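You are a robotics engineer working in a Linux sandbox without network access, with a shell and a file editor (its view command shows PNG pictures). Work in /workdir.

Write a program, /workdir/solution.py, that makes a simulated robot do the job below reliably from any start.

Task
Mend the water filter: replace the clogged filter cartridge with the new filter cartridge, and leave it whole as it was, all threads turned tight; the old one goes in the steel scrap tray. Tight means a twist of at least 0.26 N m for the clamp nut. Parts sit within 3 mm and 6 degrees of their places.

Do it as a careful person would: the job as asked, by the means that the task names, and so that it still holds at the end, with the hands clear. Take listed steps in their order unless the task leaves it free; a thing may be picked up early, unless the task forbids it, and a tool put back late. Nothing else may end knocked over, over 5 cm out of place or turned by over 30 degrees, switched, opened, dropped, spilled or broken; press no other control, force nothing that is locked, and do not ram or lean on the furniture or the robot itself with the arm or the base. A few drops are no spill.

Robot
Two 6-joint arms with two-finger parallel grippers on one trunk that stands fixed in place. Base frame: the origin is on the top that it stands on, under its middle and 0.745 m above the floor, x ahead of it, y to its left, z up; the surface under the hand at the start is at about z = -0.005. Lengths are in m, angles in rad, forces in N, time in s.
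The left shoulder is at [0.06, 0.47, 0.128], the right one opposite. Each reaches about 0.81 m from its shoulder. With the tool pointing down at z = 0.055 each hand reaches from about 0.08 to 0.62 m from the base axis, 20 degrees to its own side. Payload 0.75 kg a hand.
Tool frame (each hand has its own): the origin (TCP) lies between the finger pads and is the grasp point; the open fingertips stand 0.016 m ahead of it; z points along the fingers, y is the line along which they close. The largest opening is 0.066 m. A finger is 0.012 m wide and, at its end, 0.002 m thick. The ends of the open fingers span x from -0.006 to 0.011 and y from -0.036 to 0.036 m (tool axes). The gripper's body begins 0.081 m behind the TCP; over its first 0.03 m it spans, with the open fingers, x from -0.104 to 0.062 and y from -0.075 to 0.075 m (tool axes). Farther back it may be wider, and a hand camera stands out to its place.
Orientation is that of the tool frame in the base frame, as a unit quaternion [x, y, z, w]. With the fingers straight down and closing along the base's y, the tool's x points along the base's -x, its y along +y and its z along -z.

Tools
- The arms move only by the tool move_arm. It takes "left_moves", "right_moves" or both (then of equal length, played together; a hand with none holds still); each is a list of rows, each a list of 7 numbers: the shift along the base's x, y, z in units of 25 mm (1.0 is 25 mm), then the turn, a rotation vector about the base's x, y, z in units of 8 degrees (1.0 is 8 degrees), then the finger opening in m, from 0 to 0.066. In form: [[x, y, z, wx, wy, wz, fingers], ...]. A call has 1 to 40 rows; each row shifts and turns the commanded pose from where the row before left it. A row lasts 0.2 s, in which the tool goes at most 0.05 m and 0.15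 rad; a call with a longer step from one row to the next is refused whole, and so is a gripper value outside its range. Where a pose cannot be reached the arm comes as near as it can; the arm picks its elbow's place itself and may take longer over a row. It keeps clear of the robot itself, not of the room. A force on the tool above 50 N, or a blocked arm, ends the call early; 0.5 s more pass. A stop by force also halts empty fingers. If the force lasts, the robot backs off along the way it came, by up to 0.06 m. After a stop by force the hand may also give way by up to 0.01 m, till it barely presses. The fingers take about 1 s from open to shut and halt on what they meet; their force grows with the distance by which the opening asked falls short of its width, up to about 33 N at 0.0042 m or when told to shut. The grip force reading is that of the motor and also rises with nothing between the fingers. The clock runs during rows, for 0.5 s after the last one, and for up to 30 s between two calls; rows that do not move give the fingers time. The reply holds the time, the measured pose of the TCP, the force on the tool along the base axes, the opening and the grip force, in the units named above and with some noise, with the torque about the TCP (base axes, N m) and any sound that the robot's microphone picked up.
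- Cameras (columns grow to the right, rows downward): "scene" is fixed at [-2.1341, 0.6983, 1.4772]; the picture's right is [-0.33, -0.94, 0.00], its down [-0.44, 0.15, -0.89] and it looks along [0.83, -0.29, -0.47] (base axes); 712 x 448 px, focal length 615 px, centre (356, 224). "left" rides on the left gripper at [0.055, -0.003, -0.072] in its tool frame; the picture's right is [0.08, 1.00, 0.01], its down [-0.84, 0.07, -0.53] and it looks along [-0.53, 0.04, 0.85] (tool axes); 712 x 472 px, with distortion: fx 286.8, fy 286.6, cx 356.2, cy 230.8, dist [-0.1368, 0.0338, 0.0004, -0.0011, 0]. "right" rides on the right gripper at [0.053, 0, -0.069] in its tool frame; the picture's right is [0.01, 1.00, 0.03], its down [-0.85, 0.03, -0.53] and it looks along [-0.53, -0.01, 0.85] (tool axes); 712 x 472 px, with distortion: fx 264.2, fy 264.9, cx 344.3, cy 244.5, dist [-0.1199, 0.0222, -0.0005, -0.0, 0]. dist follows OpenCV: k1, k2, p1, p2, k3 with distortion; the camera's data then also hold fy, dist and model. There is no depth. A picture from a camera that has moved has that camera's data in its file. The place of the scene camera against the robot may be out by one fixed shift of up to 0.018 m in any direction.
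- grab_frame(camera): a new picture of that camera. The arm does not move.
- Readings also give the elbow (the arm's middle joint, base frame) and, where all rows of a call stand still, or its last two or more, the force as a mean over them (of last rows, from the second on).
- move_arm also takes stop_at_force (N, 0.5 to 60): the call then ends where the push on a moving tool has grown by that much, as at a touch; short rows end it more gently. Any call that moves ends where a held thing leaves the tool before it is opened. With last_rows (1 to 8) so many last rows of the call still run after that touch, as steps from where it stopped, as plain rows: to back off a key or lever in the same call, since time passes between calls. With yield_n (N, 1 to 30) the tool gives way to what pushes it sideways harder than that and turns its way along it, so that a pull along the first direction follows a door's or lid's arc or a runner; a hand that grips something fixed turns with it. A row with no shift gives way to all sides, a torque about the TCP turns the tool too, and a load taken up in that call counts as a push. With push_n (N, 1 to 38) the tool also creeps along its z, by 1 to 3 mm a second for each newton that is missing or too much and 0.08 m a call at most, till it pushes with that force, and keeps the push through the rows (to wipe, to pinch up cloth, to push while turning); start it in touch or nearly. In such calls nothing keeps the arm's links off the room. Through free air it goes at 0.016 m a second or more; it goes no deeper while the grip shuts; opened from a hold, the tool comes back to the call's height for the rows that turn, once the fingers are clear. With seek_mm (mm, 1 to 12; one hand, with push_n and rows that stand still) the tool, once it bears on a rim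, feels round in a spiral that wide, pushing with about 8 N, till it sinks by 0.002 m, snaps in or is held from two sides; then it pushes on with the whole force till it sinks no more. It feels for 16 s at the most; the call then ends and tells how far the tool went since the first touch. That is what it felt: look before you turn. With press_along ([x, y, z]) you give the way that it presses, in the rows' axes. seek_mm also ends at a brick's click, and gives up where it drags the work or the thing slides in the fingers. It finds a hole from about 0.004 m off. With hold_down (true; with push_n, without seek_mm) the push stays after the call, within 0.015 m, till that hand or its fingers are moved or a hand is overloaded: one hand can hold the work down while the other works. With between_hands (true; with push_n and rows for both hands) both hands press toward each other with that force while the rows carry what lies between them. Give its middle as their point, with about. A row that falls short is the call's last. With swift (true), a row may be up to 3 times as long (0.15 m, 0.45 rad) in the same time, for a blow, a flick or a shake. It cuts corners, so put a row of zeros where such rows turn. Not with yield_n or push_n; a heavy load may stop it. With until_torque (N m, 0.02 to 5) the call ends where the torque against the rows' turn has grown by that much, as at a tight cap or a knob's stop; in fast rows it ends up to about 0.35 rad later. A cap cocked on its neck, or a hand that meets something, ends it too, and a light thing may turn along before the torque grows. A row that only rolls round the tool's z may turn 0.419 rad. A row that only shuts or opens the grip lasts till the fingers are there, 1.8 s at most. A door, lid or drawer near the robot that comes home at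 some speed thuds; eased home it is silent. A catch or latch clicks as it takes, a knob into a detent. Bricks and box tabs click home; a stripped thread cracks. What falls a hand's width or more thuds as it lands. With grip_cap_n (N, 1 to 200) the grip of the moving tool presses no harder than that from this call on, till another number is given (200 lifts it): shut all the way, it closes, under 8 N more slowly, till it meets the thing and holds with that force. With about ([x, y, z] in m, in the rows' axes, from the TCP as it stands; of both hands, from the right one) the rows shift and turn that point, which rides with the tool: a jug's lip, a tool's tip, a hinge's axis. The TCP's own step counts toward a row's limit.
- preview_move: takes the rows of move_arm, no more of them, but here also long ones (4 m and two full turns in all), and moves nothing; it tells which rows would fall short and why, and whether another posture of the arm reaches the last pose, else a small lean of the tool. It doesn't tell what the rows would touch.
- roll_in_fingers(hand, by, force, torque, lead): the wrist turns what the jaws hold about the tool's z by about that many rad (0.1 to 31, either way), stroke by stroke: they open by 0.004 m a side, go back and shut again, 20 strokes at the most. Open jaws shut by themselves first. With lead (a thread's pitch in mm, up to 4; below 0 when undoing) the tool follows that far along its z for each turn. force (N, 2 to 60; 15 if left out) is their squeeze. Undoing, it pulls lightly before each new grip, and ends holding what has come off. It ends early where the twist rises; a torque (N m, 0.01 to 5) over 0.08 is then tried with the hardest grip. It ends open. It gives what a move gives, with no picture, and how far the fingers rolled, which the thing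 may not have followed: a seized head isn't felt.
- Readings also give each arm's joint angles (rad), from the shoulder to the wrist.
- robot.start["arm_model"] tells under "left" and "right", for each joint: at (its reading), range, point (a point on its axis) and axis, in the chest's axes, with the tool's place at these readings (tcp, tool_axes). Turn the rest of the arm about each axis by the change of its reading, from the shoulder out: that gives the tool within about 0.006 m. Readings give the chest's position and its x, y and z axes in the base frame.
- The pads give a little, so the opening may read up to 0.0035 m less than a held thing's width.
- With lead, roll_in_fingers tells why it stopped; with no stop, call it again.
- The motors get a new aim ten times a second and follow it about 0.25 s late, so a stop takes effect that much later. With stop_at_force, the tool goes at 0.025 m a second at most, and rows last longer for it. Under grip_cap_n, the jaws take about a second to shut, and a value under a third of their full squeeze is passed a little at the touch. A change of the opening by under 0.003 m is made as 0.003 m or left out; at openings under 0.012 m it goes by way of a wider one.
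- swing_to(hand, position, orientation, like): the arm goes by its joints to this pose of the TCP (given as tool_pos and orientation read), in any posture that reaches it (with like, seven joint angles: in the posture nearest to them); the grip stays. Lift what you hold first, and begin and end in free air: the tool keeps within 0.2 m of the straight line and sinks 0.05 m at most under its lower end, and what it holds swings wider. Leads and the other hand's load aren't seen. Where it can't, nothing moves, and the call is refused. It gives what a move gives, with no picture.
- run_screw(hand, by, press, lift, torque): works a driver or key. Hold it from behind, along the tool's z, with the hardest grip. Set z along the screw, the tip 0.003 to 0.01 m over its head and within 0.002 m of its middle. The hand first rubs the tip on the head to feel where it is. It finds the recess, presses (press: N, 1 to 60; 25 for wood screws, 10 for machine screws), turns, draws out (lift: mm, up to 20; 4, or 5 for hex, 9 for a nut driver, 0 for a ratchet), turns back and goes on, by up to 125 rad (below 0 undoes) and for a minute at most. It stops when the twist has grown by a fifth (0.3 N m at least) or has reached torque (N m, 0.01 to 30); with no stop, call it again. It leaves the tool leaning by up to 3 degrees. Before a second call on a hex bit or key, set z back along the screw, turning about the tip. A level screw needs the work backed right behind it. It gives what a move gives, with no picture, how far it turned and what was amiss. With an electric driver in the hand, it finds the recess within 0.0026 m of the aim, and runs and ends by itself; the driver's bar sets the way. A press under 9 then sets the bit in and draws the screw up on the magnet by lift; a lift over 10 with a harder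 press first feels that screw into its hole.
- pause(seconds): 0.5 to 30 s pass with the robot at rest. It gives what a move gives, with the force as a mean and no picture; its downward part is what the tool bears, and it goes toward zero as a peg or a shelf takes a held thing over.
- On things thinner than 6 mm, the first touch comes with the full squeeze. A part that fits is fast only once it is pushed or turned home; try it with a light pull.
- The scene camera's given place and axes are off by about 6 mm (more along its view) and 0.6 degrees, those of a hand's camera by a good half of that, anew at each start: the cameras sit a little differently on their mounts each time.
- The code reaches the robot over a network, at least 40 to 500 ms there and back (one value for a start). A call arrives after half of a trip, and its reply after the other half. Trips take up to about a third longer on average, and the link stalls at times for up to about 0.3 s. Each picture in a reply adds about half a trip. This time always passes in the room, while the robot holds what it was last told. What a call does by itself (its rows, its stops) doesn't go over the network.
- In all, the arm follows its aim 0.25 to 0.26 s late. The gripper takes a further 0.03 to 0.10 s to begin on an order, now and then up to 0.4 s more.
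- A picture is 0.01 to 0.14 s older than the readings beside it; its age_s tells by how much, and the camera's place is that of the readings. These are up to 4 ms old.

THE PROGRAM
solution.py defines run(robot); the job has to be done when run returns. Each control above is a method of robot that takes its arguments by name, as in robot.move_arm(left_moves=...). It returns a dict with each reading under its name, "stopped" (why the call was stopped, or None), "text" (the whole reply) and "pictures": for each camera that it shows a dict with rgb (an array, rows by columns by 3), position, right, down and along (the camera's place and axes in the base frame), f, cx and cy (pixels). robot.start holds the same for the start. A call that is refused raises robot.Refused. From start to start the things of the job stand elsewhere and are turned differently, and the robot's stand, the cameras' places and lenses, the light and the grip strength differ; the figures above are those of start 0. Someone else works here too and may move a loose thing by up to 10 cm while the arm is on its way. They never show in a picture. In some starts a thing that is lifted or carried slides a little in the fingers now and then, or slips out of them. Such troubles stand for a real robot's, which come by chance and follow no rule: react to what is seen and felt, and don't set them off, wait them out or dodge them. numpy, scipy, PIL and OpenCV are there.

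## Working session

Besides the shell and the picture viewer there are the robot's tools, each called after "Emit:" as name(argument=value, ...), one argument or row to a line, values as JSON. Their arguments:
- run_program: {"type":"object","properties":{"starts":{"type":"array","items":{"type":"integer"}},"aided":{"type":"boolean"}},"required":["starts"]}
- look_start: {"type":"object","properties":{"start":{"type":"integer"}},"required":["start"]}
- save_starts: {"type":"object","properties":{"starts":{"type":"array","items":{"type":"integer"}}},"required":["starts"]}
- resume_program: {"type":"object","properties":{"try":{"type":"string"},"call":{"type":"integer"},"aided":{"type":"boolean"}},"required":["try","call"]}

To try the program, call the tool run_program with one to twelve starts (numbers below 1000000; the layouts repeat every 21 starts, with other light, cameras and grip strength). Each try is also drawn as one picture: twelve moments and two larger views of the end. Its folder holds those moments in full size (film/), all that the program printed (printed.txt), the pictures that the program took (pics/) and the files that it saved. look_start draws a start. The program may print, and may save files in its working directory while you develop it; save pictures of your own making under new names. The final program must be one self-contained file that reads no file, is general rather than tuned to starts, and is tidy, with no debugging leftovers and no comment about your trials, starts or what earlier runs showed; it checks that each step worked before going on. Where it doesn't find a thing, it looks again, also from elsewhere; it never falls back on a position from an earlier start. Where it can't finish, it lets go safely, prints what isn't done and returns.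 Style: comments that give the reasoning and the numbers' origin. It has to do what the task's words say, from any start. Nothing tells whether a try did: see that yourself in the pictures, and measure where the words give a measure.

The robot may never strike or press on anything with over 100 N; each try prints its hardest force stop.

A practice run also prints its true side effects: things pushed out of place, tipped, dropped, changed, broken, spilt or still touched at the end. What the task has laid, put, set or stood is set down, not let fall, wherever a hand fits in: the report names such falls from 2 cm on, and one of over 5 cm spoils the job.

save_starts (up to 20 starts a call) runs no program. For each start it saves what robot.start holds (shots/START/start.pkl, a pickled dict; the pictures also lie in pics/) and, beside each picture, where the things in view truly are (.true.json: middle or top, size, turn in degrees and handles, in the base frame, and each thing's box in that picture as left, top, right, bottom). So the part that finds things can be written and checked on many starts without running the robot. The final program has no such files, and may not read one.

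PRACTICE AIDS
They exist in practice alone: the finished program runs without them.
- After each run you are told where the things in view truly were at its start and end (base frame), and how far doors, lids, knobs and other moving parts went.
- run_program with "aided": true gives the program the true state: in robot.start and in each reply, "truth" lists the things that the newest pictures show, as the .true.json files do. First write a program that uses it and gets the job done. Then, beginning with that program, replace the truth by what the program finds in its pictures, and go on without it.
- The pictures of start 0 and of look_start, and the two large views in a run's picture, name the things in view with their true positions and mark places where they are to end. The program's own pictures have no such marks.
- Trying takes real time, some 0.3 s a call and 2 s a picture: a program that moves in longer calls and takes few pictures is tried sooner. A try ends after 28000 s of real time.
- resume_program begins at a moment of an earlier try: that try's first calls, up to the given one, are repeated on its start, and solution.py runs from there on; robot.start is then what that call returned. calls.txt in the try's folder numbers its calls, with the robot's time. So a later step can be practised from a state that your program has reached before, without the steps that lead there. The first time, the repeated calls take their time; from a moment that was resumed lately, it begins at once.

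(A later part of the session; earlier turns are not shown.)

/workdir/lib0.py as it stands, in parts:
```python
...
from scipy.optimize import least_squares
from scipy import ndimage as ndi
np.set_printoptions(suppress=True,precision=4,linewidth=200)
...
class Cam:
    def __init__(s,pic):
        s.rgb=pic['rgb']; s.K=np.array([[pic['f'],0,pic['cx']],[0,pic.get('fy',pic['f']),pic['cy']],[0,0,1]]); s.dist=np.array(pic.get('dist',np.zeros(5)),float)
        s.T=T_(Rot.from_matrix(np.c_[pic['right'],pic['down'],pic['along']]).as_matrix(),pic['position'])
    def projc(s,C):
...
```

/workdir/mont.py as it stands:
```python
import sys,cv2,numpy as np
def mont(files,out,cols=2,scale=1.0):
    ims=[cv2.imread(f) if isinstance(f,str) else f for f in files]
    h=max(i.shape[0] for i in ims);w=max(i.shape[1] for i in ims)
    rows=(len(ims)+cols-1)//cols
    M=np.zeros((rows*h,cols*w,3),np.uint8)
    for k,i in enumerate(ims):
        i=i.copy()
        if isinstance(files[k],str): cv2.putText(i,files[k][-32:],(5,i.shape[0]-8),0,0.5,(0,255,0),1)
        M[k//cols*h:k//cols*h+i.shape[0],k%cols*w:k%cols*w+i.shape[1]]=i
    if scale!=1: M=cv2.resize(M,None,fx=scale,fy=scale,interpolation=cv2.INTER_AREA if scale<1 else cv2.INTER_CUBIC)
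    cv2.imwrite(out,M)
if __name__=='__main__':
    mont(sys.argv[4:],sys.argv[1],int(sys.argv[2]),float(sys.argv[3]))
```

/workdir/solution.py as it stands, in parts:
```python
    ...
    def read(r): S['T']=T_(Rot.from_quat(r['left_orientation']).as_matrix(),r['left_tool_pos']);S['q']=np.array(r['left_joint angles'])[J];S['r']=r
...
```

```bash
cd /workdir; grep -v away runs/004*/log.txt | tr -s ' '
```

```text
back 3.7 err [ 0. -0.5 -1.7] [ 0.57 0.11 -0.11] dq mrad [ 1.3 8.3 -5.4 -1.7 7.1 -0.8] F [1.78, -4.34, 1.92]
 dith1,12,1 7.3 err [-0.2 -0.1 -4.1] [ 0.8 -0.11 0.23] dq mrad [ 3.9 8. 3.2 -6.7 1.3 7.5] F [-0.69, 1.73, -2.59]
back 10.0 err [-0.3 0.1 -6.8] [ 0.92 -0.11 0.23] dq mrad [ 4.3 8.1 12.1 -7.4 -5.9 8. ] F [-0.08, 1.07, -2.46]
 dith1,12,1 13.6 err [-0.5 0.1 -5.5] [ 0.8 0. -0.23] dq mrad [ 3.6 7.2 8.9 -4.9 -3. -0.7] F [0.3, -1.16, -1.36]
back 16.7 err [-0.7 2.1 -1.5] [ 0.11 -0.34 -0.23] dq mrad [ 3. -8.3 15.9 -6.3 -7.9 -1.4] F [-1.89, 4.95, -3.11]
 dith1,12,1 20.3 err [-0.9 0.8 -0.1] [ 0.11 -0.23 -0.23] dq mrad [ 3.7 -3.5 4.9 -4.5 -1. -0.6] F [-0.49, 1.25, -0.29]
back 23.5 err [ 0. -2.1 -6.8] [ 0.92 0.11 -0.11] dq mrad [ 3.7 16.7 0.6 -3.7 -1.6 1.5] F [2.91, -6.89, 2.34]
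 dith1,12,1 27.0 err [-0.1 -0.7 -6.5] [ 0.8 0.11 -0.11] dq mrad [ 2.4 10.7 7.6 -3.1 -4.5 0.2] F [2.09, -5.45, 1.32]
back 29.8 err [ 0.3 -1. -4.1] [ 0.57 0. -0.11] dq mrad [ 2. 9.4 1.3 -3.5 -1.3 -0.3] F [1.85, -5.82, 2.19]
 dith1,12,2 35.7 err [ 0.4 1.3 -5.4] [ 1.03 0.11 -0. ] dq mrad [ 0.2 7.5 8.3 -4.5 1.8 -0.1] F [0.45, -0.72, -0.88]
back 38.5 err [ 0.5 0.8 -6.5] [ 0.8 0. -0. ] dq mrad [ 0.6 6. 13.9 -4.9 -6.8 0.4] F [-0.16, 0.13, -2.79]
 dith1,12,2 44.4 err [-0.4 0.7 -4.5] [0.92 0. 0.23] dq mrad [ 3.1 6.8 6.1 -5.5 2.1 6.8] F [0.63, -1.98, -0.47]
back 47.6 err [1.1 2.6 1.5] [ 0.23 -0.34 0.11] dq mrad [-1.4 -5.7 2.5 -7.1 4.8 0.1] F [-2.08, 4.88, -3.01]
 dith1,12,2 53.5 err [-0. 1.3 -2.9] [ 0.57 -0.11 0.23] dq mrad [ 1.5 1.2 8.2 -5.3 -0.7 5.2] F [-0.49, 1.51, -1.65]
back 56.7 err [ 0.9 -0.2 -5.9] [1.03 0. 0.34] dq mrad [ 1.2 12.5 3.2 -6.2 1.2 6.8] F [2.23, -6.81, 1.85]
 dith1,12,2 62.7 err [-0.4 0.5 -3.6] [ 0.46 -0.11 0.23] dq mrad [ 2.8 1.8 9.6 -4.6 -4.7 6.6] F [-1.09, 2.25, -2.42]
back 65.4 err [ 0.2 -0.7 -3.7] [ 0.57 -0.11 0.23] dq mrad [ 2.8 7.9 2. -5.3 -1.1 6.5] F [1.57, -4.48, 2.37]
 dith1.6,12,1 69.0 err [ 1. 0.3 -4.9] [0.8 0. 0.11] dq mrad [-0.1 8.5 5.2 -4.9 -0.6 1.6] F [1.28, -2.96, 0.57]
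back 71.7 err [ 0.6 1.3 -8.2] [1.15 0.11 0.11] dq mrad [ 0. 8.8 15.9 -5.2 -5.3 1.8] F [0.37, -0.35, -2.41]
 dith1.6,12,1 75.3 err [ 0.5 -0.4 -4.7] [ 0.57 -0.11 0.11] dq mrad [ 1.9 7.1 6.3 -5.4 -4.8 3.6] F [0.4, -0.89, -1.33]
back 78.4 err [-0.6 1.9 -0.8] [ 0.11 -0.34 -0. ] dq mrad [ 2.9 -7.3 12.4 -6.3 -5.2 2.5] F [-1.75, 5.01, -2.96]
 dith1.6,12,1 82.0 err [-0.5 1.1 -1.8] [ 0.34 -0.23 0.11] dq mrad [ 3.2 -1.7 8.3 -5.8 -2.4 4.8] F [0.08, -0.11, 0.54]
back 85.1 err [ 0.1 -2.3 -6.4] [ 0.92 -0.11 0.11] dq mrad [ 5.5 16.6 -0.6 -7.4 -1.6 7.1] F [2.23, -6.5, 2.49]
 dith1.6,12,1 88.7 err [ 0.4 -0.2 -7.1] [0.8 0. 0.23] dq mrad [ 1.7 9.1 11.7 -4.9 -7.7 5.5] F [1.38, -3.33, -0.34]
back 91.4 err [ 0.6 -0.9 -3.1] [ 0.57 -0.11 0.23] dq mrad [ 2.1 9.1 -1.7 -5.4 1.3 5.7] F [1.49, -4.33, 2.21]
 dith1.6,16,2 99.0 err [ 0.4 0.9 -4.2] [ 0.34 0. -0.11] dq mrad [-0.7 0.6 13.2 -2.1 -8.2 -2.8] F [-0.33, 0.04, -0.94]
back 101.7 err [ 0. 1.4 -6.5] [ 0.57 0. -0.11] dq mrad [ 0.5 0.8 20.7 -3.6 -12.2 -1.6] F [-0.72, 0.86, -2.72]
 dith1.6,16,2 109.3 err [-1.1 -0.3 -4.9] [ 0.46 -0.11 0.11] dq mrad [ 5.2 3.4 11.8 -4.6 -8.5 7. ] F [0.75, -2.56, 0.64]
back 112.4 err [-0. 1.8 -1.5] [-0.11 -0.23 0.23] dq mrad [ -0.1 -8.5 16.3 -3.1 -11. 3.8] F [-1.66, 5.1, -2.81]
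 dith1.6,16,2 120.0 err [ 0.5 1.2 -5.1] [0.69 0. 0.34] dq mrad [-0.1 3.6 12.4 -4.2 -4.7 5.6] F [0.07, -0.78, -0.01]
back 123.1 err [-0.9 -1.9 -6.8] [1.03 0. 0.34] dq mrad [ 6.8 15.8 1.8 -6. -0.7 12.5] F [2.4, -6.83, 2.04]
 dith1.6,16,2 130.7 err [-0.2 0.5 -3.8] [ 0.46 -0.11 0.23] dq mrad [ 2.4 2.1 10. -4.7 -5.3 6.1] F [0.43, -1.08, 0.46]
up 132.3 err [-0.3 1.5 -1.9] [-0.11 -0.23 0.34] dq mrad [ 0.9 -9.5 19.2 -3.1 -13. 6.3] F [-1.95, 5.28, -3.36]
down4 133.4 err [0.2 1.1 0.7] [-0.23 -0.23 0.34] dq mrad [-0.3 -6.9 6.8 -2.4 -5.1 5.3] F [0.85, -1.24, 2.55]
down4 134.6 err [ 0.3 0.3 -0.4] [-0.11 -0.23 0.34] dq mrad [ 0.6 -3.3 5.8 -3.1 -5.8 6. ] F [0.58, -2.02, 2.64]
down4 135.8 err [ 0. 0.3 -2.5] [ 0.23 -0.23 0.23] dq mrad [ 2.3 -0.8 9.6 -5.2 -6.4 5.5] F [0.66, -2.59, 2.58]
down4 136.9 err [ 0.4 -0.3 -2.6] [ 0.23 -0.23 0.23] dq mrad [ 1.9 1.8 6.3 -5.2 -5.8 5.2] F [1.21, -3.22, 2.96]
down4 138.1 err [ 0.2 -0.4 -4.6] [ 0.46 -0.11 0.23] dq mrad [ 2.2 4.4 9.7 -4.7 -7.2 5.7] F [1.84, -4.77, 2.59]
down4 139.3 err [ 0.3 -0.5 -3.8] [ 0.46 -0.11 0.23] dq mrad [ 2.1 5.3 5.7 -4.7 -4.2 5.5] F [1.49, -4.95, 3.08]
down4 140.4 err [ 0.3 -0.7 -5.6] [0.69 0. 0.23] dq mrad [ 2. 8.8 7.1 -4.2 -4.7 5.6] F [2.01, -5.73, 2.58]
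down4 141.6 err [ 0.3 -0.7 -6.4] [0.8 0. 0.23] dq mrad [ 2.4 10.1 8. -4.9 -5. 6. ] F [2.12, -6.0, 2.13]
down4 142.8 err [ 0.4 -0.4 -6.9] [0.8 0. 0.23] dq mrad [ 1.9 9.5 10.5 -4.9 -6.9 5.6] F [2.2, -7.32, 2.27]
down4 143.9 err [ 0.2 -0.4 -7.2] [0.92 0.11 0.23] dq mrad [ 1.7 11.3 9.1 -3.7 -4.7 5.6] F [2.35, -6.87, 2.24]
down4 145.1 err [ 0.4 -0.7 -6.5] [0.8 0. 0.23] dq mrad [ 2.1 11. 7.1 -4.9 -5. 5.9] F [2.25, -6.46, 2.62]
down4 146.3 err [-0.2 0.2 -6.8] [0.92 0.11 0.23] dq mrad [ 2.1 9.4 10.3 -3.7 -4. 6.1] F [2.73, -6.91, 2.26]
down4 147.5 err [ 0.2 -0.3 -6.3] [0.8 0. 0.23] dq mrad [ 2.2 10. 7.8 -4.8 -4.7 6.2] F [1.9, -5.93, 1.64]
down4 148.6 err [ 0. -0.2 -5.9] [0.8 0. 0.23] dq mrad [ 2.6 9.7 6.9 -4.8 -3.5 6.6] F [2.39, -5.83, 1.77]
down4 149.8 err [ 0.1 -0.3 -6.1] [0.8 0. 0.11] dq mrad [ 2.5 10.4 6.6 -4.9 -3.9 4.6] F [2.36, -6.3, 1.94]
down4 151.0 err [ 0.1 -0.6 -5.5] [0.69 0. 0.11] dq mrad [ 2.4 10.2 4.9 -4.2 -3.8 4.5] F [2.86, -6.12, 2.11]
down4 152.1 err [ 0.3 -0.6 -5.3] [0.57 0. 0.11] dq mrad [ 1.6 9.3 5.3 -3.5 -5.3 3.7] F [1.36, -5.27, 1.85]
down4 153.3 err [-0.1 -0.3 -6.4] [0.69 0. 0.11] dq mrad [ 2.6 9.6 8.7 -4.2 -7. 4.9] F [2.13, -6.0, 1.72]
down4 154.5 err [-0.1 0.4 -7. ] [0.8 0. 0.11] dq mrad [ 2.3 9.1 11.4 -4.9 -7.4 4.7] F [2.37, -6.47, 1.7]
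down4 155.7 err [-0.5 0.6 -7. ] [0.8 0. 0.11] dq mrad [ 3.1 8.3 12.5 -4.9 -7.7 5.5] F [2.44, -6.95, 1.49]
y+.5 156.8 err [-0.5 0.1 -7. ] [0.8 0. 0.11] dq mrad [ 3.5 9.9 10.4 -4.9 -7.2 6. ] F [2.21, -6.64, 1.4]
y+.5 158.0 err [-0.5 -0.4 -7. ] [0.8 0. 0.11] dq mrad [ 4. 11.4 8.3 -4.8 -6.7 6.4] F [2.54, -6.36, 1.34]
y+.5 159.2 err [-1. 0.2 -6.9] [0.8 0. 0.11] dq mrad [ 4.7 8.9 11.4 -4.9 -7.2 7.1] F [2.25, -6.21, 1.46]
y+.5 160.3 err [-1. -0.3 -6.9] [0.8 0. 0.11] dq mrad [ 5.1 10.5 9.3 -4.8 -6.7 7.5] F [2.72, -6.69, 1.45]
y+.5 161.5 err [-0.7 -0.3 -6.9] [0.8 0. 0.23] dq mrad [ 4.4 10.8 8.8 -4.8 -6.6 8.8] F [2.43, -6.98, 1.81]
y+.5 162.7 err [-0.8 0.3 -7. ] [0.92 0. 0.23] dq mrad [ 4.4 10.2 10.1 -5.5 -5.3 8.9] F [2.05, -6.4, 1.31]
y+.5 163.8 err [-0.8 -0.2 -7. ] [0.92 0. 0.23] dq mrad [ 4.9 11.7 8.1 -5.5 -4.8 9.4] F [1.9, -5.65, 1.19]
y+.5 165.0 err [-0.5 -0.1 -6.9] [0.92 0. 0.23] dq mrad [ 4.1 11.7 7.8 -5.6 -4.5 8.6] F [2.23, -6.94, 1.4]
y+.5 166.2 err [-0.5 -0.6 -6.9] [0.92 0. 0.23] dq mrad [ 4.6 13.3 5.7 -5.6 -4. 9. ] F [2.19, -6.88, 1.6]
y+.5 167.3 err [-0.5 -1.1 -6.9] [0.92 0. 0.23] dq mrad [ 5. 14.9 3.6 -5.5 -3.5 9.5] F [2.41, -6.45, 1.49]
y+.5 168.5 err [-0.9 -0.7 -7.2] [0.92 0. 0.23] dq mrad [ 5.6 13.2 6.8 -5.5 -5. 10.1] F [2.39, -6.42, 1.83]
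y+.5 169.7 err [-0.6 -0.6 -7.1] [0.8 0. 0.23] dq mrad [ 4.5 12. 8.1 -4.9 -7. 8.9] F [2.29, -6.51, 1.1]
y+.5 170.8 err [-0.6 -1.1 -7.1] [0.8 0. 0.23] dq mrad [ 4.9 13.5 6.1 -4.9 -6.5 9.4] F [2.4, -6.74, 1.58]
y+.5 172.0 err [-0.9 -0.7 -6.9] [0.92 0. 0.23] dq mrad [ 5.7 13.1 6. -5.6 -4.1 10.1] F [2.6, -6.6, 1.44]
x+.5 173.2 err [-0.7 -0.2 -7.2] [0.92 0. 0.23] dq mrad [ 4.7 11.9 8.6 -5.6 -5.6 9.2] F [1.87, -4.65, 0.98]
x+.5 174.4 err [-0.7 -0.1 -6.9] [0.92 0. 0.23] dq mrad [ 4.7 11.5 8.2 -5.6 -4.7 9.2] F [1.21, -3.16, -0.64]
x+.5 175.5 err [-1.2 -0.1 -6.9] [0.92 0. 0.23] dq mrad [ 5.8 10.9 9. -5.6 -4.9 10.4] F [0.68, -2.93, -0.7]
x+.5 176.7 err [-1.7 -0.1 -6.9] [0.92 0. 0.23] dq mrad [ 7. 10.3 9.7 -5.6 -5.1 11.6] F [1.17, -3.07, -1.05]
x+.5 177.9 err [-1.6 0. -7.2] [0.92 0. 0.23] dq mrad [ 6.7 10.2 10.9 -5.6 -6.1 11.2] F [1.18, -4.19, 0.16]
x+.5 179.0 err [-1.6 0.3 -7.2] [0.92 0. 0.23] dq mrad [ 6.5 9.2 12.1 -5.7 -6.4 11. ] F [1.11, -3.77, 0.1]
x+.5 180.2 err [-1.2 0.6 -7.1] [0.92 0. 0.11] dq mrad [ 5.2 8.7 12.5 -5.7 -6.3 7.8] F [1.36, -4.32, 0.37]
x+.5 181.4 err [-1.2 0.8 -7.1] [0.92 0. 0.11] dq mrad [ 5.1 8.1 13.3 -5.8 -6.5 7.6] F [1.19, -3.85, 0.16]
x+.5 182.5 err [-1.6 1.1 -7. ] [0.92 0. 0.11] dq mrad [ 5.7 6.6 14.9 -5.8 -6.6 8.3] F [1.21, -4.23, 0.41]
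x+.5 183.7 err [-1.6 1.3 -7. ] [0.92 0. 0.11] dq mrad [ 5.6 6. 15.7 -5.8 -6.8 8.1] F [1.57, -3.81, 0.32]
x+.5 184.9 err [-1.7 1.4 -6.8] [0.92 0.11 0.11] dq mrad [ 4.8 6. 15. -4. -5.4 7.1] F [1.61, -3.94, 0.28]
x+.5 186.1 err [-1.8 1.5 -6.8] [0.92 0.11 0.11] dq mrad [ 4.9 5.6 15.6 -3.9 -5.5 7.3] F [0.94, -3.67, 0.09]
x+.5 187.2 err [-2.3 1.5 -6.8] [0.92 0.11 0.11] dq mrad [ 6.1 4.9 16.4 -3.9 -5.7 8.5] F [0.75, -2.1, -0.48]
x+.5 188.4 err [-1.5 2. -7. ] [0.92 0.11 0.23] dq mrad [ 3.7 4.4 17.8 -4. -6.6 8.1] F [0.45, -2.48, -0.47]
```

```bash
mkdir -p /workdir/src; cd /workdir; cat > src/10_geom.py <<'E'
import cv2
import numpy as np
from scipy import ndimage
import pickle, time, traceback  #DEV
np.set_printoptions(suppress=True, precision=4, linewidth=200)  #DEV
DEV = dict(log=[], views=[], truth=None, t=0, calls=0, state={})  #DEV
def log(*a): DEV['log'].append('[%d %.0fs v%d] ' % (DEV['calls'], DEV['t'], len(DEV['views']) - 1) + ' '.join(str(x) for x in a))  #DEV
def mm(v): return (np.asarray(v) * 1000).round(1)  #DEV

MM = 0.001
DEG = np.pi / 180
inv = np.linalg.inv
norm = np.linalg.norm


class Trouble(Exception):
    """A step did not work and the job cannot go on from here."""


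# ----------------------------------------------------------------- geometry

def rotation(vector):
    return cv2.Rodrigues(np.array(vector, float))[0]


def rotation_vector(matrix):
    return Rotation.from_matrix(matrix).as_rotvec()


def frame(position=(0, 0, 0), turn=(0, 0, 0), scale=1.0):
    """A 4x4 frame from a place, a rotation vector and a scale (one, or one per axis)."""
    result = np.eye(4)
    result[:3, :3] = rotation(turn) * scale
    result[:3, 3] = position
    return result


def carry(pose, points):
    return np.asarray(points) @ pose[:3, :3].T + pose[:3, 3]


def gap(to, start):
    """Shift and turn (base axes) that lead from one pose to another."""
    return np.r_[to[:3, 3] - start[:3, 3], rotation_vector(to[:3, :3] @ start[:3, :3].T)]


def stepped(pose, step):
    """The pose after a shift and, if given, a turn about its own origin (base axes)."""
    result = pose.copy()
    result[:3, 3] += step[:3]
    if len(step) > 3:
        result[:3, :3] = rotation(step[3:]) @ pose[:3, :3]
    return result


def unit(vectors):
    return vectors / (norm(vectors, axis=-1, keepdims=True) + 1e-12)


def wrapped(angle):
    return (angle + np.pi) % (2 * np.pi) - np.pi


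def tool_pose(position, yaw, pitch=0.0):
    """Fingers down. The camera looks toward the heading yaw; pitch raises its gaze."""
    return frame(position, (0, 0, yaw)) @ frame(turn=(0, np.pi - pitch, 0))


def heading(pose):
    return np.arctan2(-pose[0, 1], pose[1, 1])


E
sed -i 's/^from scipy import ndimage$/from scipy import ndimage\nfrom scipy.spatial.transform import Rotation/' src/10_geom.py
cat > src/20_shapes.py <<'E'
# ------------------------------------------------------------------- shapes

class Drum:
    """An upright cylinder, given in mm. `shows` names its edges that are clear in a picture:
    f and n the far and near half of the top rim, b the near half of the bottom rim, s the sides."""

    def __init__(self, radius, foot, top, shows='fbs', at=(0, 0), solid=True):
        self.radius, self.foot, self.top = radius * MM, foot * MM, top * MM
        self.at, self.shows, self.solid = np.r_[at, 0] * MM, shows, solid
        angles = np.linspace(0, 2 * np.pi, int(16 + 2 * radius), endpoint=False)
        self.out = np.c_[np.cos(angles), np.sin(angles), 0 * angles]

    def rim(self, height):
        return self.at + self.out * self.radius + (0, 0, height)

    def outline(self, eye):
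        """Rows of point and direction of the edges seen from the eye."""
        eye = eye - self.at
        near = self.out @ eye > self.radius
        along = np.cross((0, 0, 1), self.out)
        top = np.where(near, 'n' in self.shows, 'f' in self.shows)
        rows = [np.c_[self.rim(self.top), along][top],
                np.c_[self.rim(self.foot), along][near & ('b' in self.shows)]]
        distance = norm(eye[:2])
        if 's' in self.shows and distance > 1.5 * self.radius:
            heights = np.arange(self.foot + 2 * MM, self.top - MM, 3 * MM)
            for side in (-1, 1):
                angle = np.arctan2(eye[1], eye[0]) + side * np.arccos(self.radius / distance)
                x, y = self.at[:2] + self.radius * np.array([np.cos(angle), np.sin(angle)])
                rows += [[[x, y, z, 0, 0, 1]] for z in heights]
        return np.vstack(rows)

    def hides(self, points, eye, margin):
        """Which points have this drum between them and the eye."""
        ray = eye - points + 1e-9
        ends = (np.array([[self.foot + 0.2 * MM], [self.top - 0.2 * MM]]) - points[:, 2]) / ray[:, 2]
        first, last = np.maximum(ends.min(0), 0), np.minimum(ends.max(0), 1)
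        start, ray = (points - self.at)[:, :2], ray[:, :2]
        nearest = np.clip(-(start * ray).sum(1) / (ray * ray).sum(1), first, last)
        return (last > first) & (norm(start + nearest[:, None] * ray, axis=1) < self.radius + margin)


class Block:
    """A box with rounded edges, given in mm. Its foot lies in shadow and is not used."""
    solid = False

    def __init__(self, low, high, rounding):
        self.rounding = rounding * MM
        self.ends = {-1: np.array(low) * MM + self.rounding, 1: np.array(high) * MM - self.rounding}

    def outline(self, eye):
        rows = []
        for axis, along in enumerate(np.eye(3)):
            i, j = (axis + 1) % 3, (axis + 2) % 3
            steps = np.arange(self.ends[-1][axis] + 2 * MM, self.ends[1][axis] - 2 * MM, 4 * MM)
            for si, sj in ((-1, -1), (-1, 1), (1, -1), (1, 1)):
                corner, out = np.zeros(3), np.zeros(3)
                corner[[i, j]], out[[i, j]] = (self.ends[si][i], self.ends[sj][j]), (si, sj)
                facing = (eye - corner) * out > 0
                if facing[i] != facing[j] and out[2] >= 0:
                    side = unit(np.cross(along, eye - corner))
                    points = corner + side * np.sign(side @ out) * self.rounding + np.outer(steps, along)
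                    rows.append(np.c_[points, np.tile(along, (len(steps), 1))])
        return np.vstack(rows)


class Shape:
    """A rigid thing made of drums and blocks."""

    def __init__(self, *pieces):
        self.pieces = pieces

    def outline(self, eye):
        rows = []
        for piece in self.pieces:
            edges = piece.outline(eye)
            rows.append(edges[~self.hides(edges[:, :3], eye, 0.7 * MM, piece)])
        return np.vstack(rows)

    def hides(self, points, eye, margin, but=None):
        hidden = np.zeros(len(points), bool)
        for piece in self.pieces:
            if piece.solid and piece is not but:
                hidden |= piece.hides(points, eye, margin)
        return hidden

    def raised(self, height):
        """The pieces of this shape, standing that much higher."""
        pieces = [copy.copy(piece) for piece in self.pieces]
        for piece in pieces:
            piece.foot, piece.top = piece.foot + height, piece.top + height
        return pieces


class Fingers:
    """The straight outline edges of both fingers in the tool frame: tip, back and outer front.
    The figures (mm; y counts from the pad) were measured in the hand cameras' pictures."""
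    EDGES = (((0, -0.1, 15.9), (6.8, -0.1, 15.9), 12),
             ((-2.2, 0.1, 14.2), (-21.8, 5.6, -40), 25),
             ((8.55, 2.43, 14.7), (16.6, 19.6, -25), 25))
    HULL = ((-2, 0, 16), (8.5, 0, 16), (8.5, 2, 16), (-29, 8, -60), (17, 20, -25), (17, 4, -25),
            (30, 6, -42), (30, 28, -42), (32, 7, -62), (32, 30, -62))

    def __init__(self, opening):
        self.opening = opening

    def placed(self, points, side):
        return (np.array(points) * MM + (0, self.opening / 2, 0)) * (1, side, 1)

    def outline(self, eye):
        rows = []
        for side in (-1, 1):
            for start, end, count in self.EDGES:
                start, end = self.placed((start, end), side)
                rows.append(np.c_[np.linspace(start, end, count), np.tile(unit(end - start), (count, 1))])
        return np.vstack(rows)


# The filter's shapes at their middle size, measured in hand camera pictures. All of them
# share one scale, which is fitted at each start. The housing's frame lies on its top face,
# on the axis of the tie rod; a part's frame lies in the middle of its foot.
HOUSING_HEIGHT = 46 * MM
HOUSING = Shape(Block((-59.6, -54.6, -46), (139.2, 54.6, 0), 2),
                Drum(17.9, 0, 12.4, 'f', (95.2, -22.2)),      # gauge
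                Drum(7.1, 0, 10, 'fb', (80.7, 31.8)),         # blue and red hose fittings
                Drum(7.1, 0, 10, 'fb', (115.6, 31.8)),
                Drum(4.5, 10, 24, '', (80.7, 31.8)),
                Drum(4.5, 10, 24, '', (115.6, 31.8)),
                Drum(34.5, 0, 8, 'f', solid=False))           # ring round the bowl's foot
CARTRIDGE = Shape(Drum(22, 50, 55, 'fb'), Drum(21.5, 0, 50, ''), Drum(4.5, 55, 55, 'fn', solid=False))
BAFFLE = Shape(Drum(21, 0, 5, 'fb'), Drum(12, 5, 16, 'n'), Drum(4.5, 16, 16, 'fn', solid=False))
BOWL = Shape(Drum(29, 0, 77, 'fs'))
COLLAR = Shape(Drum(14, 0, 13, 'fbs'), Drum(4.5, 13, 13, 'fn', solid=False))
NUT = Shape(Drum(18.4, 7, 20, 'fbs'), Drum(11, 0, 7, 's'), Drum(4.2, 20, 20, 'fn', solid=False))
WHOLE = Shape(*HOUSING.pieces, Drum(29.5, 3, 77, ''), Drum(14, 77, 90), *NUT.raised(91 * MM))


E
sed -i '1i import copy\n' src/10_geom.py
cat > src/30_view.py <<'E'
# ------------------------------------------------------------------- seeing

class View:
    """One picture of a hand camera, with the arm's readings at that moment."""

    def __init__(self, arm, picture):
        self.arm, self.reading, self.joints, self.opening = arm, arm.reading, arm.joints, arm.opening
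        self.rgb = np.asarray(picture['rgb'], np.uint8)
        self.focal = np.array([picture['f'], picture.get('fy', picture['f'])])
        self.centre = np.array([picture['cx'], picture['cy']]) - 0.5    # array indices name pixel middles
        self.distortion = picture.get('dist', np.zeros(5))
        axes = np.c_[picture['right'], picture['down'], picture['along']]
        self.told = frame(picture['position'], rotation_vector(axes))
        self.jacobian = arm.kinematics(self.joints)[1]
        self.covers = []            # (shape, its pose in the camera frame) of things that hide others
        self.blocked = np.zeros(self.rgb.shape[:2], np.uint8)

    def tool(self, errors=None):
        """The true pose of the tool. The camera's data give the reading with more digits."""
        return self.arm.corrected(self.told @ inv(self.arm.told_mount), self.jacobian, errors)

    def camera(self, errors=None):
        return self.tool(errors) @ self.arm.mount(errors)

    def pixels(self, points):
        """Where points of the camera frame are in the picture; far outside, if it can't show them."""
        depth = np.maximum(points[..., 2], 1e-4)
        x, y = np.clip(points[..., 0] / depth, -3, 3), np.clip(points[..., 1] / depth, -3, 3)
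        k1, k2, p1, p2, k3 = self.distortion
        r = x * x + y * y
        gain = np.where(r < 3.5, 1 + r * (k1 + r * (k2 + r * k3)), 2)
        bent = np.stack([x * gain + 2 * p1 * x * y + p2 * (r + 2 * x * x),
                         y * gain + 2 * p2 * x * y + p1 * (r + 2 * y * y)], -1)
        return bent * self.focal + self.centre

    def block_fingers(self):
        self.blocked[:] = 0
        for side in (-1, 1):
            hull = Fingers(self.opening).placed(Fingers.HULL, side)
            points = carry(inv(self.arm.mount()), np.linspace(hull[:, None], hull[None], 9).reshape(-1, 3))
            points = points[norm(points[:, :2], axis=1) < 1.85 * points[:, 2]]
            cv2.fillConvexPoly(self.blocked, cv2.convexHull(self.pixels(points).astype(np.int32)), 1)
        self.blocked = cv2.dilate(self.blocked, np.ones((9, 9), np.uint8))

    def shows(self, pixels):
        height, width = self.blocked.shape
        inside = np.all((pixels > 3) & (pixels < (width - 4, height - 4)), axis=-1)
        column, row = np.moveaxis(np.where(inside[..., None], pixels, 0).astype(int), -1, 0)
        return inside & (self.blocked[row, column] == 0)

    @functools.cached_property
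    def smooth(self):
        return cv2.GaussianBlur(self.rgb.astype(np.float32), (0, 0), 0.6)

    def colours(self, pixels):
        return cv2.remap(self.smooth, pixels.astype(np.float32), None, cv2.INTER_LINEAR,
                         borderMode=cv2.BORDER_REPLICATE)

    def outline(self, shape, pose):
        """The visible edge points of a shape (pose: in the camera frame), their pixels and normals."""
        rows = shape.outline(inv(pose)[:3, 3])
        points = carry(pose, rows[:, :3])
        pixels = self.pixels(points)
        along = unit(self.pixels(carry(pose, rows[:, :3] + 1e-4 * rows[:, 3:])) - pixels)
        seen = self.shows(pixels)
        for cover, place in self.covers:
            if cover is not shape:
                back = inv(place)
                seen &= ~cover.hides(carry(back, points), back[:3, 3], 1.5 * MM)
        return rows[seen, :3], pixels[seen], along[seen, ::-1] * (-1, 1)

    def edges(self, pixels, normals, reach):
        """For each point, how far along its normal the clearest edge lies, and its strength."""
        steps = np.arange(-reach - 1, reach + 1.1, 0.5)
        lines = pixels[:, None] + steps[:, None] * normals[:, None]
        beside = normals[:, None, ::-1] * (-1, 1)
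        profile = sum(self.colours(lines + k * beside) for k in (-1, 0, 1)) / 3
        slope = norm(profile[:, 2:] - profile[:, :-2], axis=2)
        before, here, after, steps = slope[:, :-2], slope[:, 1:-1], slope[:, 2:], steps[2:-2]
        peaks = here * ((here >= before) & (here >= after))
        best = np.arange(len(pixels)), np.argmax(peaks * np.exp(-0.5 * (steps / reach) ** 2), axis=1)
        bend = np.minimum(before[best] - 2 * here[best] + after[best], -1e-6)
        return steps[best[1]] + 0.25 * np.clip((before[best] - after[best]) / bend, -1, 1), peaks[best]

    def edge_maps(self, border):
        """For eight directions: how much of an edge with that normal lies at or beside each pixel."""
        soft = cv2.GaussianBlur(self.smooth, (0, 0), 0.8)
        dx, dy = cv2.Sobel(soft, -1, 1, 0, scale=1 / 8), cv2.Sobel(soft, -1, 0, 1, scale=1 / 8)
        xx, xy, yy = (dx * dx).sum(2), (dx * dy).sum(2), (dy * dy).sum(2)
        maps = []
        for angle in np.arange(8) * np.pi / 8:
            c, s = float(np.cos(angle)), float(np.sin(angle))
            across = np.abs(c * c * xx + 2 * c * s * xy + s * s * yy)
            edge = np.clip((np.sqrt(across) - 1.5 * np.sqrt(np.abs(xx + yy - across))) / 8, 0, 1)
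            edge = cv2.GaussianBlur(cv2.dilate(edge, np.ones((3, 3))), (0, 0), 1.2)
            edge[self.blocked > 0] = 0.2        # what is hidden speaks neither for nor against
            maps.append(np.pad(edge, border, constant_values=0.2))
        return maps

    def slide(self, shape, poses, reach):
        """Slide the outlines of several guesses over the picture, by up to reach pixels.
        Gives the best score (0 to 1) and that guess, swung round the camera to where it matched."""
        maps = self.edge_maps(reach)
        best = 0.0, poses[0]
        for pose in poses:
            points, pixels, normals = self.outline(shape, pose)
            if len(points) < 20:
                continue
            kinds = np.round(np.arctan2(normals[:, 1], normals[:, 0]) * 8 / np.pi).astype(int) % 8
            score = sum(maps[kind][row:row + 2 * reach + 1, column:column + 2 * reach + 1]
                        for (column, row), kind in zip(np.round(pixels).astype(int), kinds)) / len(points)
            if score.max() > best[0]:
                shift = np.array(np.unravel_index(score.argmax(), score.shape))[::-1] - reach
                middle = carry(pose, points).mean(0)
                old, new = unit(middle), self.ray(self.pixels(middle) + shift)
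                best = score.max(), frame(turn=np.cross(old, new)) @ pose
        return best

    def ray(self, pixel):
        point = np.r_[(pixel - self.centre) / self.focal, 1]
        for _ in range(8):
            point[:2] += (pixel - self.pixels(point)) / self.focal
        return unit(point)


Fit = collections.namedtuple('Fit', 'values support count')


def fit(sightings, poses, start, spread, reaches=(6, 4, 3, 2), prior=None, guesses=None):
    """Adjust some values till the shapes' outlines lie on the pictures' edges.

    sightings: pairs of view and shape. poses(values): each shape's pose in its camera frame.
    The values are drawn toward `prior` as far as `spread` says. Edges are sought within each
    of the reaches (pixels) in turn, at first round the `guesses` if there are any.
    Support is, for each sighting, the share of its outline that found an edge."""
    values, spread = np.array(start, float), np.array(spread, float)
    prior = values.copy() if prior is None else prior
    for reach in reaches:
        matches = []
        for (view, shape), pose in zip(sightings, guesses or poses(values)):
            points, pixels, normals = view.outline(shape, pose)
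            shift, strength = view.edges(pixels, normals, reach) if len(points) else np.zeros((2, 0))
            matches.append((view, points, pixels + shift[:, None] * normals, normals, strength > 3))
        found = np.concatenate([match[4] for match in matches])

        def misses(trial):
            return np.concatenate([((view.pixels(carry(pose, points)) - edge) * normals).sum(1)
                                   for (view, points, edge, normals, _), pose in zip(matches, poses(trial))])

        # Gauss-Newton. Edges far from the outline belong to something else and count little.
        for tolerance in (50, 10, 3) if guesses else (reach / 3, reach / 4):
            miss = misses(values)
            slopes = np.array([misses(values + step) - miss for step in np.diag(spread * 1e-3)]) * 1e3
            weighted = slopes * found / (1 + (miss / tolerance) ** 2)
            values -= spread * np.linalg.solve(weighted @ slopes.T + np.eye(len(values)),
                                               weighted @ miss + (values - prior) / spread)
        guesses = None
    counts = [len(match[1]) for match in matches]
    hits = np.split(found & (np.abs(misses(values)) < 1), np.cumsum(counts)[:-1])
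    return Fit(values, np.array([hit.sum() / max(len(hit), 1) for hit in hits]), np.array(counts))


E
sed -i '1c import collections\nimport copy\nimport functools' src/10_geom.py
cat > src/40_arm.py <<'E'
# --------------------------------------------------------------------- arms

OPEN = 0.066


class Arm:
    """One arm. All poses that go in and out are true ones: readings with the fitted errors added."""
    JOINTS = [0, 1, 3, 4, 5, 6]                 # the third of the seven readings is no joint
    # What may be wrong, and by about how much: the six joints' zeros (rad), their sag (rad for
    # each m of lever), and the camera's place (m) and turn (rad) on its bracket.
    ERROR_SPREAD = np.r_[0.015, 0.015, 0.015, 0.04, 0.04, 0.04, 0.01, 0.01, 0.01, 0.01,
                         0.002, 0.002, 0.004, 0.005, 0.005, 0.005]

    def __init__(self, robot, side):
        self.robot, self.side = robot, side
        self.sign = 1 if side == 'left' else -1
        model = robot.start['arm_model'][side]
        self.chest = frame(robot.start['chest position'])
        self.zero, self.limits, self.points, self.axes = (
            np.array(model[key])[self.JOINTS] for key in ('at', 'range', 'point', 'axis'))
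        self.tool_at_zero = frame(model['tcp'], rotation_vector(np.transpose(model['tool_axes'])))
        self.shoulder = carry(self.chest, self.points[1])
        self.errors = np.zeros(len(self.ERROR_SPREAD))
        self.note(robot.start)
        self.command, self.fingers = self.reading, OPEN
        self.first_view = View(self, robot.start['pictures'][side])
        self.told_mount = inv(self.reading) @ self.first_view.told

    def note(self, reply):
        side = self.side
        self.reply = reply
        self.reading = frame(reply[side + '_tool_pos'], Rotation.from_quat(reply[side + '_orientation']).as_rotvec())
        self.joints = np.array(reply[side + '_joint angles'])[self.JOINTS]
        self.opening = reply[side + '_opening']
        self.force = np.array(reply.get(side + '_mean force', reply[side + '_ft_force']))

    def kinematics(self, joints):
        """The tool's pose, its Jacobian and a point on each joint's axis."""
        pose, axes, points = self.chest, [], []
        for axis, point, angle in zip(self.axes, self.points, joints - self.zero):
            axes.append(pose[:3, :3] @ axis)
            points.append(carry(pose, point))
            turn = frame(turn=axis * angle)
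            turn[:3, 3] = point - turn[:3, :3] @ point
            pose = pose @ turn
        pose = pose @ self.tool_at_zero
        return pose, np.c_[np.cross(axes, pose[:3, 3] - points), axes].T, np.array(points)

    def corrected(self, reading, jacobian, errors=None):
        errors = self.errors if errors is None else errors
        # The Jacobian's third row is the lever with which weight at the tool turns each joint.
        angles = errors[:6] - np.r_[0, errors[6:10], 0] * jacobian[2]
        pose = reading
        for column, angle in zip(jacobian.T[::-1], angles[::-1]):
            pivot = reading[:3, 3] + np.cross(column[3:], column[:3])
            turn = frame(turn=column[3:] * angle)
            turn[:3, 3] = pivot - turn[:3, :3] @ pivot
            pose = turn @ pose
        return pose

    def mount(self, errors=None):
        """The camera's pose in the tool frame."""
        errors = self.errors if errors is None else errors
        return self.told_mount @ frame(errors[10:13], errors[13:16])

    @property
    def pose(self):
        return self.corrected(self.reading, self.kinematics(self.joints)[1])

    def posture(self, pose):
        """The joint readings at which the tool truly has this pose, or None if it is out of reach."""
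        away = pose[:2, 3] - self.shoulder[:2]
        bearing = np.arctan2(away[1], away[0])
        joints = np.array([-self.sign * bearing, 0.2, 1.5, 0, 1.4, self.sign * wrapped(heading(pose) - bearing)])
        for _ in range(25):
            reading, jacobian, _ = self.kinematics(joints)
            miss = gap(pose, self.corrected(reading, jacobian))
            if norm(miss) < 1e-4:
                inside = np.all((joints > self.limits[:, 0] + 0.05) & (joints < self.limits[:, 1] - 0.05))
                return joints if inside and joints[2] > 0.5 else None    # at 0.2 the elbow is straight
            step = np.linalg.solve(jacobian.T @ jacobian + 1e-5 * np.eye(6), jacobian.T @ miss)
            joints = joints + step / max(1, 2 * np.abs(step).max())
        return None

    def look(self):
        view = View(self, self.robot.grab_frame(camera=self.side)['pictures'][self.side])
        view.block_fingers()
        DEV['views'].append(view); view.truth = DEV['truth']; view.call = DEV['calls']  #DEV
        return view

    def send(self, steps, **options):
        """Play shifts and turns (m, rad) as rows, keeping track of the commanded pose."""
        rows = [[*(step[:3] / 0.025), *(step[3:] / (8 * DEG)), self.fingers] for step in steps]
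        reply = self.robot.move_arm(**{self.side + '_moves': np.array(rows).tolist()}, **options)
        self.note(reply)
        for step in steps:
            self.command = stepped(self.command, step)
        lag = gap(self.command, self.reading)
        if reply['stopped'] or norm(lag[:3]) > 0.025 or norm(lag[3:]) > 6 * DEG:
            log('  resync', self.side, reply['stopped'], mm(lag[:3]), (lag[3:] / DEG).round(1), extra(reply))  #DEV
            self.command = self.reading         # the robot, too, goes on from where it got to
        return reply['stopped']

    def shift(self, step, pace=0.02, **options):
        """Move by a shift (and turn) in even rows of at most pace m."""
        step = np.r_[step, np.zeros(6 - len(step))]
        count = min(int(max(norm(step[:3]) / pace, norm(step[3:]) / 0.13)) + 1, 38)
        return self.send([step / count] * count + [np.zeros(6)] * 2, **options)

    def go(self, pose, pace=0.025, **options):
        """Go straight to a pose, turning the way round that the wrist's range allows."""
        joints = self.posture(pose)
        if joints is None:
            raise Trouble('the %s hand cannot reach %s' % (self.side, pose[:3, 3].round(3)))
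        target, start = self.kinematics(joints)[0], self.command
        spin = self.sign * ((joints[5] - joints[0]) - (self.joints[5] - self.joints[0]))
        rest = gap(stepped(target, (0, 0, 0, 0, 0, -spin)), start)
        count = int(max(norm(rest[:3]) / pace, (abs(spin) + norm(rest[3:])) / 0.13)) + 1
        way = [stepped(stepped(start, rest * t), (0, 0, 0, 0, 0, spin * t)) for t in np.linspace(0, 1, count + 1)]
        steps = [gap(b, a) for a, b in zip(way, way[1:])] + [np.zeros(6)] * 2
        for first in range(0, len(steps), 40):
            stopped = self.send(steps[first:first + 40], **options)
            if stopped:
                return stopped
        return None

    def trim(self, pose, within=0.6 * MM, height=1.5 * MM, tries=10):
        """The joints stick, so nudge the command by what is missing till the readings agree."""
        for _ in range(tries):
            miss = gap(pose, self.pose)
            if norm(miss[:2]) < within and abs(miss[2]) < height and norm(miss[3:5]) < 0.5 * DEG:
                break
            miss[2] *= abs(miss[2]) > height / 2
            miss[3:] *= norm(miss[3:5]) > 0.3 * DEG
            self.send([np.clip(0.8 * miss, -0.02, 0.02)])
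        miss = gap(pose, self.pose); log('  trim', _, mm(miss[:3]), (miss[3:] / DEG).round(1))  #DEV

    def grip(self, opening, **options):
        self.fingers = float(np.clip(opening, 0, OPEN))
        self.send([np.zeros(6)] * 3, **options)


E
cat > src/50_survey.py <<'E'
# ------------------------------------------------------- the filter's housing

def flat_picture(view, height, xs, ys):
    """The picture as it would lie on a level plane, and where on that plane it shows anything."""
    x, y = np.meshgrid(xs, ys, indexing='ij')
    pixels = view.pixels(carry(inv(view.camera()), np.stack([x, y, np.full_like(x, height)], -1)))
    return view.colours(pixels), view.shows(pixels)


class Housing:
    """The filter's housing is bolted down, so it also serves to calibrate the arms."""

    def __init__(self, values):
        self.values = np.array(values, float)        # x, y, z, yaw, scale

    @staticmethod
    def placed(values):
        return frame(values[:3], (0, 0, values[3]), values[4])

    @property
    def pose(self):
        return self.placed(self.values)

    @property
    def scale(self):
        return self.values[4]

    @property
    def table(self):
        return self.values[2] - HOUSING_HEIGHT * self.scale

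    def match(self, view, reach):
        """The whole filter's pose in the camera frame, when the camera's place is only roughly known."""
        back = inv(view.camera())
        guesses = [back @ self.placed(self.values + (0, 0, lift, turn * DEG, 0))
                   for turn in range(-9, 10, 3) for lift in (-0.015, 0, 0.015)]
        score, pose = view.slide(WHOLE, guesses, reach)
        result = fit([(view, WHOLE)], lambda v: [pose @ frame(v[:3], v[3:])], np.zeros(6),
                     [0.02] * 3 + [0.08] * 3, (8, 6, 4, 3, 2))
        good = result.support[0] if result.count[0] > 150 else 0
        return good, pose @ frame(result.values[:3], result.values[3:])

    @classmethod
    def find(cls, views):
        """Try each blue patch of about the housing's size, either way round."""
        cell = 2 * MM
        xs, ys = np.arange(-0.05, 0.55, cell), np.arange(-0.5, 0.5, cell)
        best = 0.6, None
        for view in views:
            colours, seen = flat_picture(view, HOUSING_HEIGHT, xs, ys)
            red, green, blue = np.moveaxis(cv2.blur(colours, (3, 3)), -1, 0)
            patch = (seen & (np.maximum(blue, green) > 1.15 * red + 2)).astype(np.uint8)
            patch = cv2.morphologyEx(patch, cv2.MORPH_OPEN, np.ones((3, 3)))
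            for contour in cv2.findContours(patch, cv2.RETR_EXTERNAL, cv2.CHAIN_APPROX_SIMPLE)[0]:
                corners = cv2.boxPoints(cv2.minAreaRect(contour))[:, ::-1] * cell + (xs[0], ys[0])
                short, long = sorted((corners[1] - corners[0], corners[2] - corners[1]), key=norm)
                if not (0.16 < norm(long) < 0.27 and 0.08 < norm(short) < 0.16):
                    continue
                for way in (unit(long), -unit(long)):
                    # The rod stands 40 mm from the middle of the top.
                    guess = cls([*(corners.mean(0) - 0.04 * way), HOUSING_HEIGHT, np.arctan2(way[1], way[0]), 1])
                    support, pose = guess.match(view, 30)
                    log('housing guess', guess.values, support)  #DEV
                    if support > best[0]:
                        pose = view.camera() @ pose
                        best = support, cls([*pose[:3, 3], np.arctan2(pose[1, 0], pose[0, 0]), 1])
            if best[0] > 0.75:
                break
        return best[1]

    def calibrate(self, views):
        """Fit the housing's place and size and the arms' errors to all pictures at once.
        The fingers' own outlines tell how each camera sits on its hand."""
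        arms = list(dict.fromkeys(view.arm for view in views))
        matches = [(view, *self.match(view, 50)) for view in views]
        log('match', [round(m[1], 2) for m in matches])  #DEV
        matches = [(view, pose) for view, support, pose in matches if support > 0.6]
        hands = [view for arm in arms for view in [v for v in views if v.arm is arm][:3]]

        def poses(values):
            errors = dict(zip(arms, np.split(values[5:], len(arms))))
            return ([inv(view.camera(errors[view.arm])) @ self.placed(values) for view, _ in matches]
                    + [inv(view.arm.mount(errors[view.arm])) for view in hands])

        start = np.concatenate([self.values] + [arm.errors for arm in arms])
        result = fit([(view, WHOLE) for view, _ in matches] + [(view, Fingers(view.opening)) for view in hands],
                     poses, start, np.r_[0.05, 0.05, 0.05, 0.2, 0.1, np.tile(Arm.ERROR_SPREAD, len(arms))],
                     (2, 3, 2, 2), np.r_[self.values, 0 * start[5:]],
                     [pose for _, pose in matches] + poses(start)[len(matches):])
        self.values = result.values[:5]
        for arm, errors in zip(arms, np.split(result.values[5:], len(arms))):
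            arm.errors = errors
            log('cal', arm.side, (errors[:10] / DEG).round(2), mm(errors[10:13]), (errors[13:] / DEG).round(2))  #DEV
        log('housing', self.values, result.support.round(2))  #DEV
        return [view for (view, _), support in zip(matches, result.support) if support > 0.55]


def find_mount(arm, views):
    """Fit the camera's seat on the hand to the fingers' outlines."""
    def poses(values):
        return [inv(arm.mount(np.r_[arm.errors[:10], values]))] * len(views)

    sightings = [(view, Fingers(view.opening)) for view in views]
    result = fit(sightings, poses, arm.errors[10:], Arm.ERROR_SPREAD[10:], (25, 18, 12, 8, 5, 3, 2))
    arm.errors[10:] = result.values
    log('mount', arm.side, mm(result.values[:3]), (result.values[3:] / DEG).round(2), result.support.round(2))  #DEV
    for view in views:
        view.block_fingers()


E
python3 - <<'E'
import re
p='/workdir/src/30_view.py';s=open(p).read()
s=s.replace('''    def shows(self, pixels):
        height, width = self.blocked.shape
        inside = np.all((pixels > 3) & (pixels < (width - 4, height - 4)), axis=-1)
        column''','''    def inside(self, pixels):
        height, width = self.blocked.shape
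        return np.all((pixels > 3) & (pixels < (width - 4, height - 4)), axis=-1)

    def shows(self, pixels):
        inside = self.inside(pixels)
        column''').replace("seen = self.shows(pixels)\n        for cover","seen = self.inside(pixels) if isinstance(shape, Fingers) else self.shows(pixels)\n        for cover")
open(p,'w').write(s)
E
cat > src/90_dev.py <<'E'
def extra(r): return {k: v for k, v in r.items() if not k.startswith(('left_', 'right_', 'chest', 'left joints', 'right joints')) and k not in ('text', 'time', 'truth', 'pictures', 'stopped')}  #DEV
def truth(*names):  #DEV
    return ' | '.join('%s %s tilt %s yaw %s' % (t['name'], t.get('centre'), t.get('tilt'), t['yaw']) for t in DEV['truth'] or [] if 'centre' in t and any(n == t['name'] or (n in t['name'] and ' ' not in n) for n in names))  #DEV
class Spy:  #DEV
    def __init__(s, robot): s.r = robot; s.start = robot.start; s.Refused = robot.Refused; DEV['truth'] = robot.start.get('truth')  #DEV
    def __getattr__(s, name):  #DEV
        if name.startswith('__') or name == 'r': raise AttributeError(name)  #DEV
        def call(**k):  #DEV
            r = getattr(s.r, name)(**k); DEV['calls'] += name != 'preview_move'; DEV['t'] = r.get('time', DEV['t']); DEV['truth'] = r.get('truth', DEV['truth'])  #DEV
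            if name != 'grab_frame' and extra(r): log('   >', name, r['stopped'], extra(r))  #DEV
            return r  #DEV
        return call  #DEV
    def __getstate__(s): return {}  #DEV
def _vs(v):  #DEV
    d = {k: x for k, x in v.__dict__.items() if k not in ('smooth', 'rgb', 'blocked')}; d['png'] = cv2.imencode('.png', v.rgb)[1]; d['bl'] = cv2.imencode('.png', v.blocked)[1]; return d  #DEV
def _vl(v, d):  #DEV
    v.rgb = cv2.imdecode(d.pop('png'), 1); v.blocked = cv2.imdecode(d.pop('bl'), 0); v.__dict__.update(d)  #DEV
View.__getstate__ = _vs; View.__setstate__ = _vl  #DEV
_run = run  #DEV
def run(robot):  #DEV
    t0 = time.process_time()  #DEV
    try: _run(Spy(robot))  #DEV
    except Exception: log(traceback.format_exc()); print(traceback.format_exc()[-600:])  #DEV
    log('cpu', time.process_time() - t0)  #DEV
    open('log.txt', 'w').write('\n'.join(DEV['log']) + '\n')  #DEV
    import io, sys  #DEV
    class P(pickle.Pickler):  #DEV
        def persistent_id(s, o): return o.__name__ if isinstance(o, type) and globals().get(o.__name__) is o and o.__name__ != 'Rotation' else None  #DEV
    with open('dev.pkl', 'wb') as f: P(f, 4).dump(dict(views=DEV['views'], state=DEV['state']))  #DEV
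E
cat > exp1.py <<'E'
SURVEY = ((0.24, 0.28, 0.32, 0, 0), (0.10, 0.26, 0.33, 0, 0), (0.15, 0.08, 0.31, 0, 0), (0.27, 0.11, 0.30, -60, 0),
          (0.22, 0.10, 0.31, -160, 0), (0.20, 0.28, 0.31, -90, 0))
def survey(robot):
    L, R = Arm(robot, 'left'), Arm(robot, 'right')
    views = []
    L.go(tool_pose((0.24, 0.28, 0.32), 0))
    for arm in (R, L):
        mine = []
        for x, y, z, yaw, pitch in SURVEY:
            arm.go(tool_pose((x, y * arm.sign, z), yaw * DEG * arm.sign, pitch * DEG), 0.035)
            mine.append(arm.look())
        find_mount(arm, mine)
        views = mine + views
    H = Housing.find(views)
    good = H.calibrate(views)
    top = carry(H.pose, (0, 0, 0.112))
    for d, yaw, pitch in (((0, 0.02, 0.06), -100, 0), ((0, 0, 0.1), -50, 0), ((-0.02, 0, 0.05), 10, 0)):
        L.go(tool_pose((top[0], top[1], max(L.pose[2, 3], top[2] + 0.05)), heading(L.pose)))
        L.go(tool_pose(top + d, yaw * DEG, pitch * DEG))
        good.append(L.look())
    H.calibrate(good)
    log(truth('bowl'), [t['foot_top_z'] for t in DEV['truth'] if 'foot_top_z' in t])
    DEV['state'].update(H=H, L=L, R=R)
    return L, R, H
def run(robot):
    survey(robot)
E
cat > build.sh <<'E'
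#!/bin/bash
# usage: build.sh [job file(s)]
cd /workdir; cat src/[1-5]*.py ${@:-src/[6-8]*.py} src/90_dev.py > solution.py; python3 -m py_compile solution.py
E
cat > dv.py <<'E'
import pickle,sys,glob
import solution as S
from solution import *
from mont import mont
class U(pickle.Unpickler):
    def persistent_load(s,n): return getattr(S,n,type(n,(),{}))
def load(run):
    return U(open(glob.glob(f'runs/{run}')[0]+'/dev.pkl','rb')).load()
def draw(view,items,k=2,crop=None,gamma=1):
    im=cv2.resize((255*(view.rgb[:,:,::-1]/255.)**gamma).astype('u1'),None,fx=k,fy=k,interpolation=cv2.INTER_CUBIC)
    for j,(shape,pose) in enumerate(items):
        for p in view.outline(shape,pose)[1]: cv2.circle(im,tuple(np.round((p+.5)*k-.5).astype(int)),1,[(0,255,0),(255,0,255),(0,255,255)][j%3],-1)
    if crop: x,y,w,h=[int(a*k) for a in crop];im=im[y:y+h,x:x+w]
    return im
E
chmod +x build.sh; ./build.sh exp1.py
```

```text
(no output)
```

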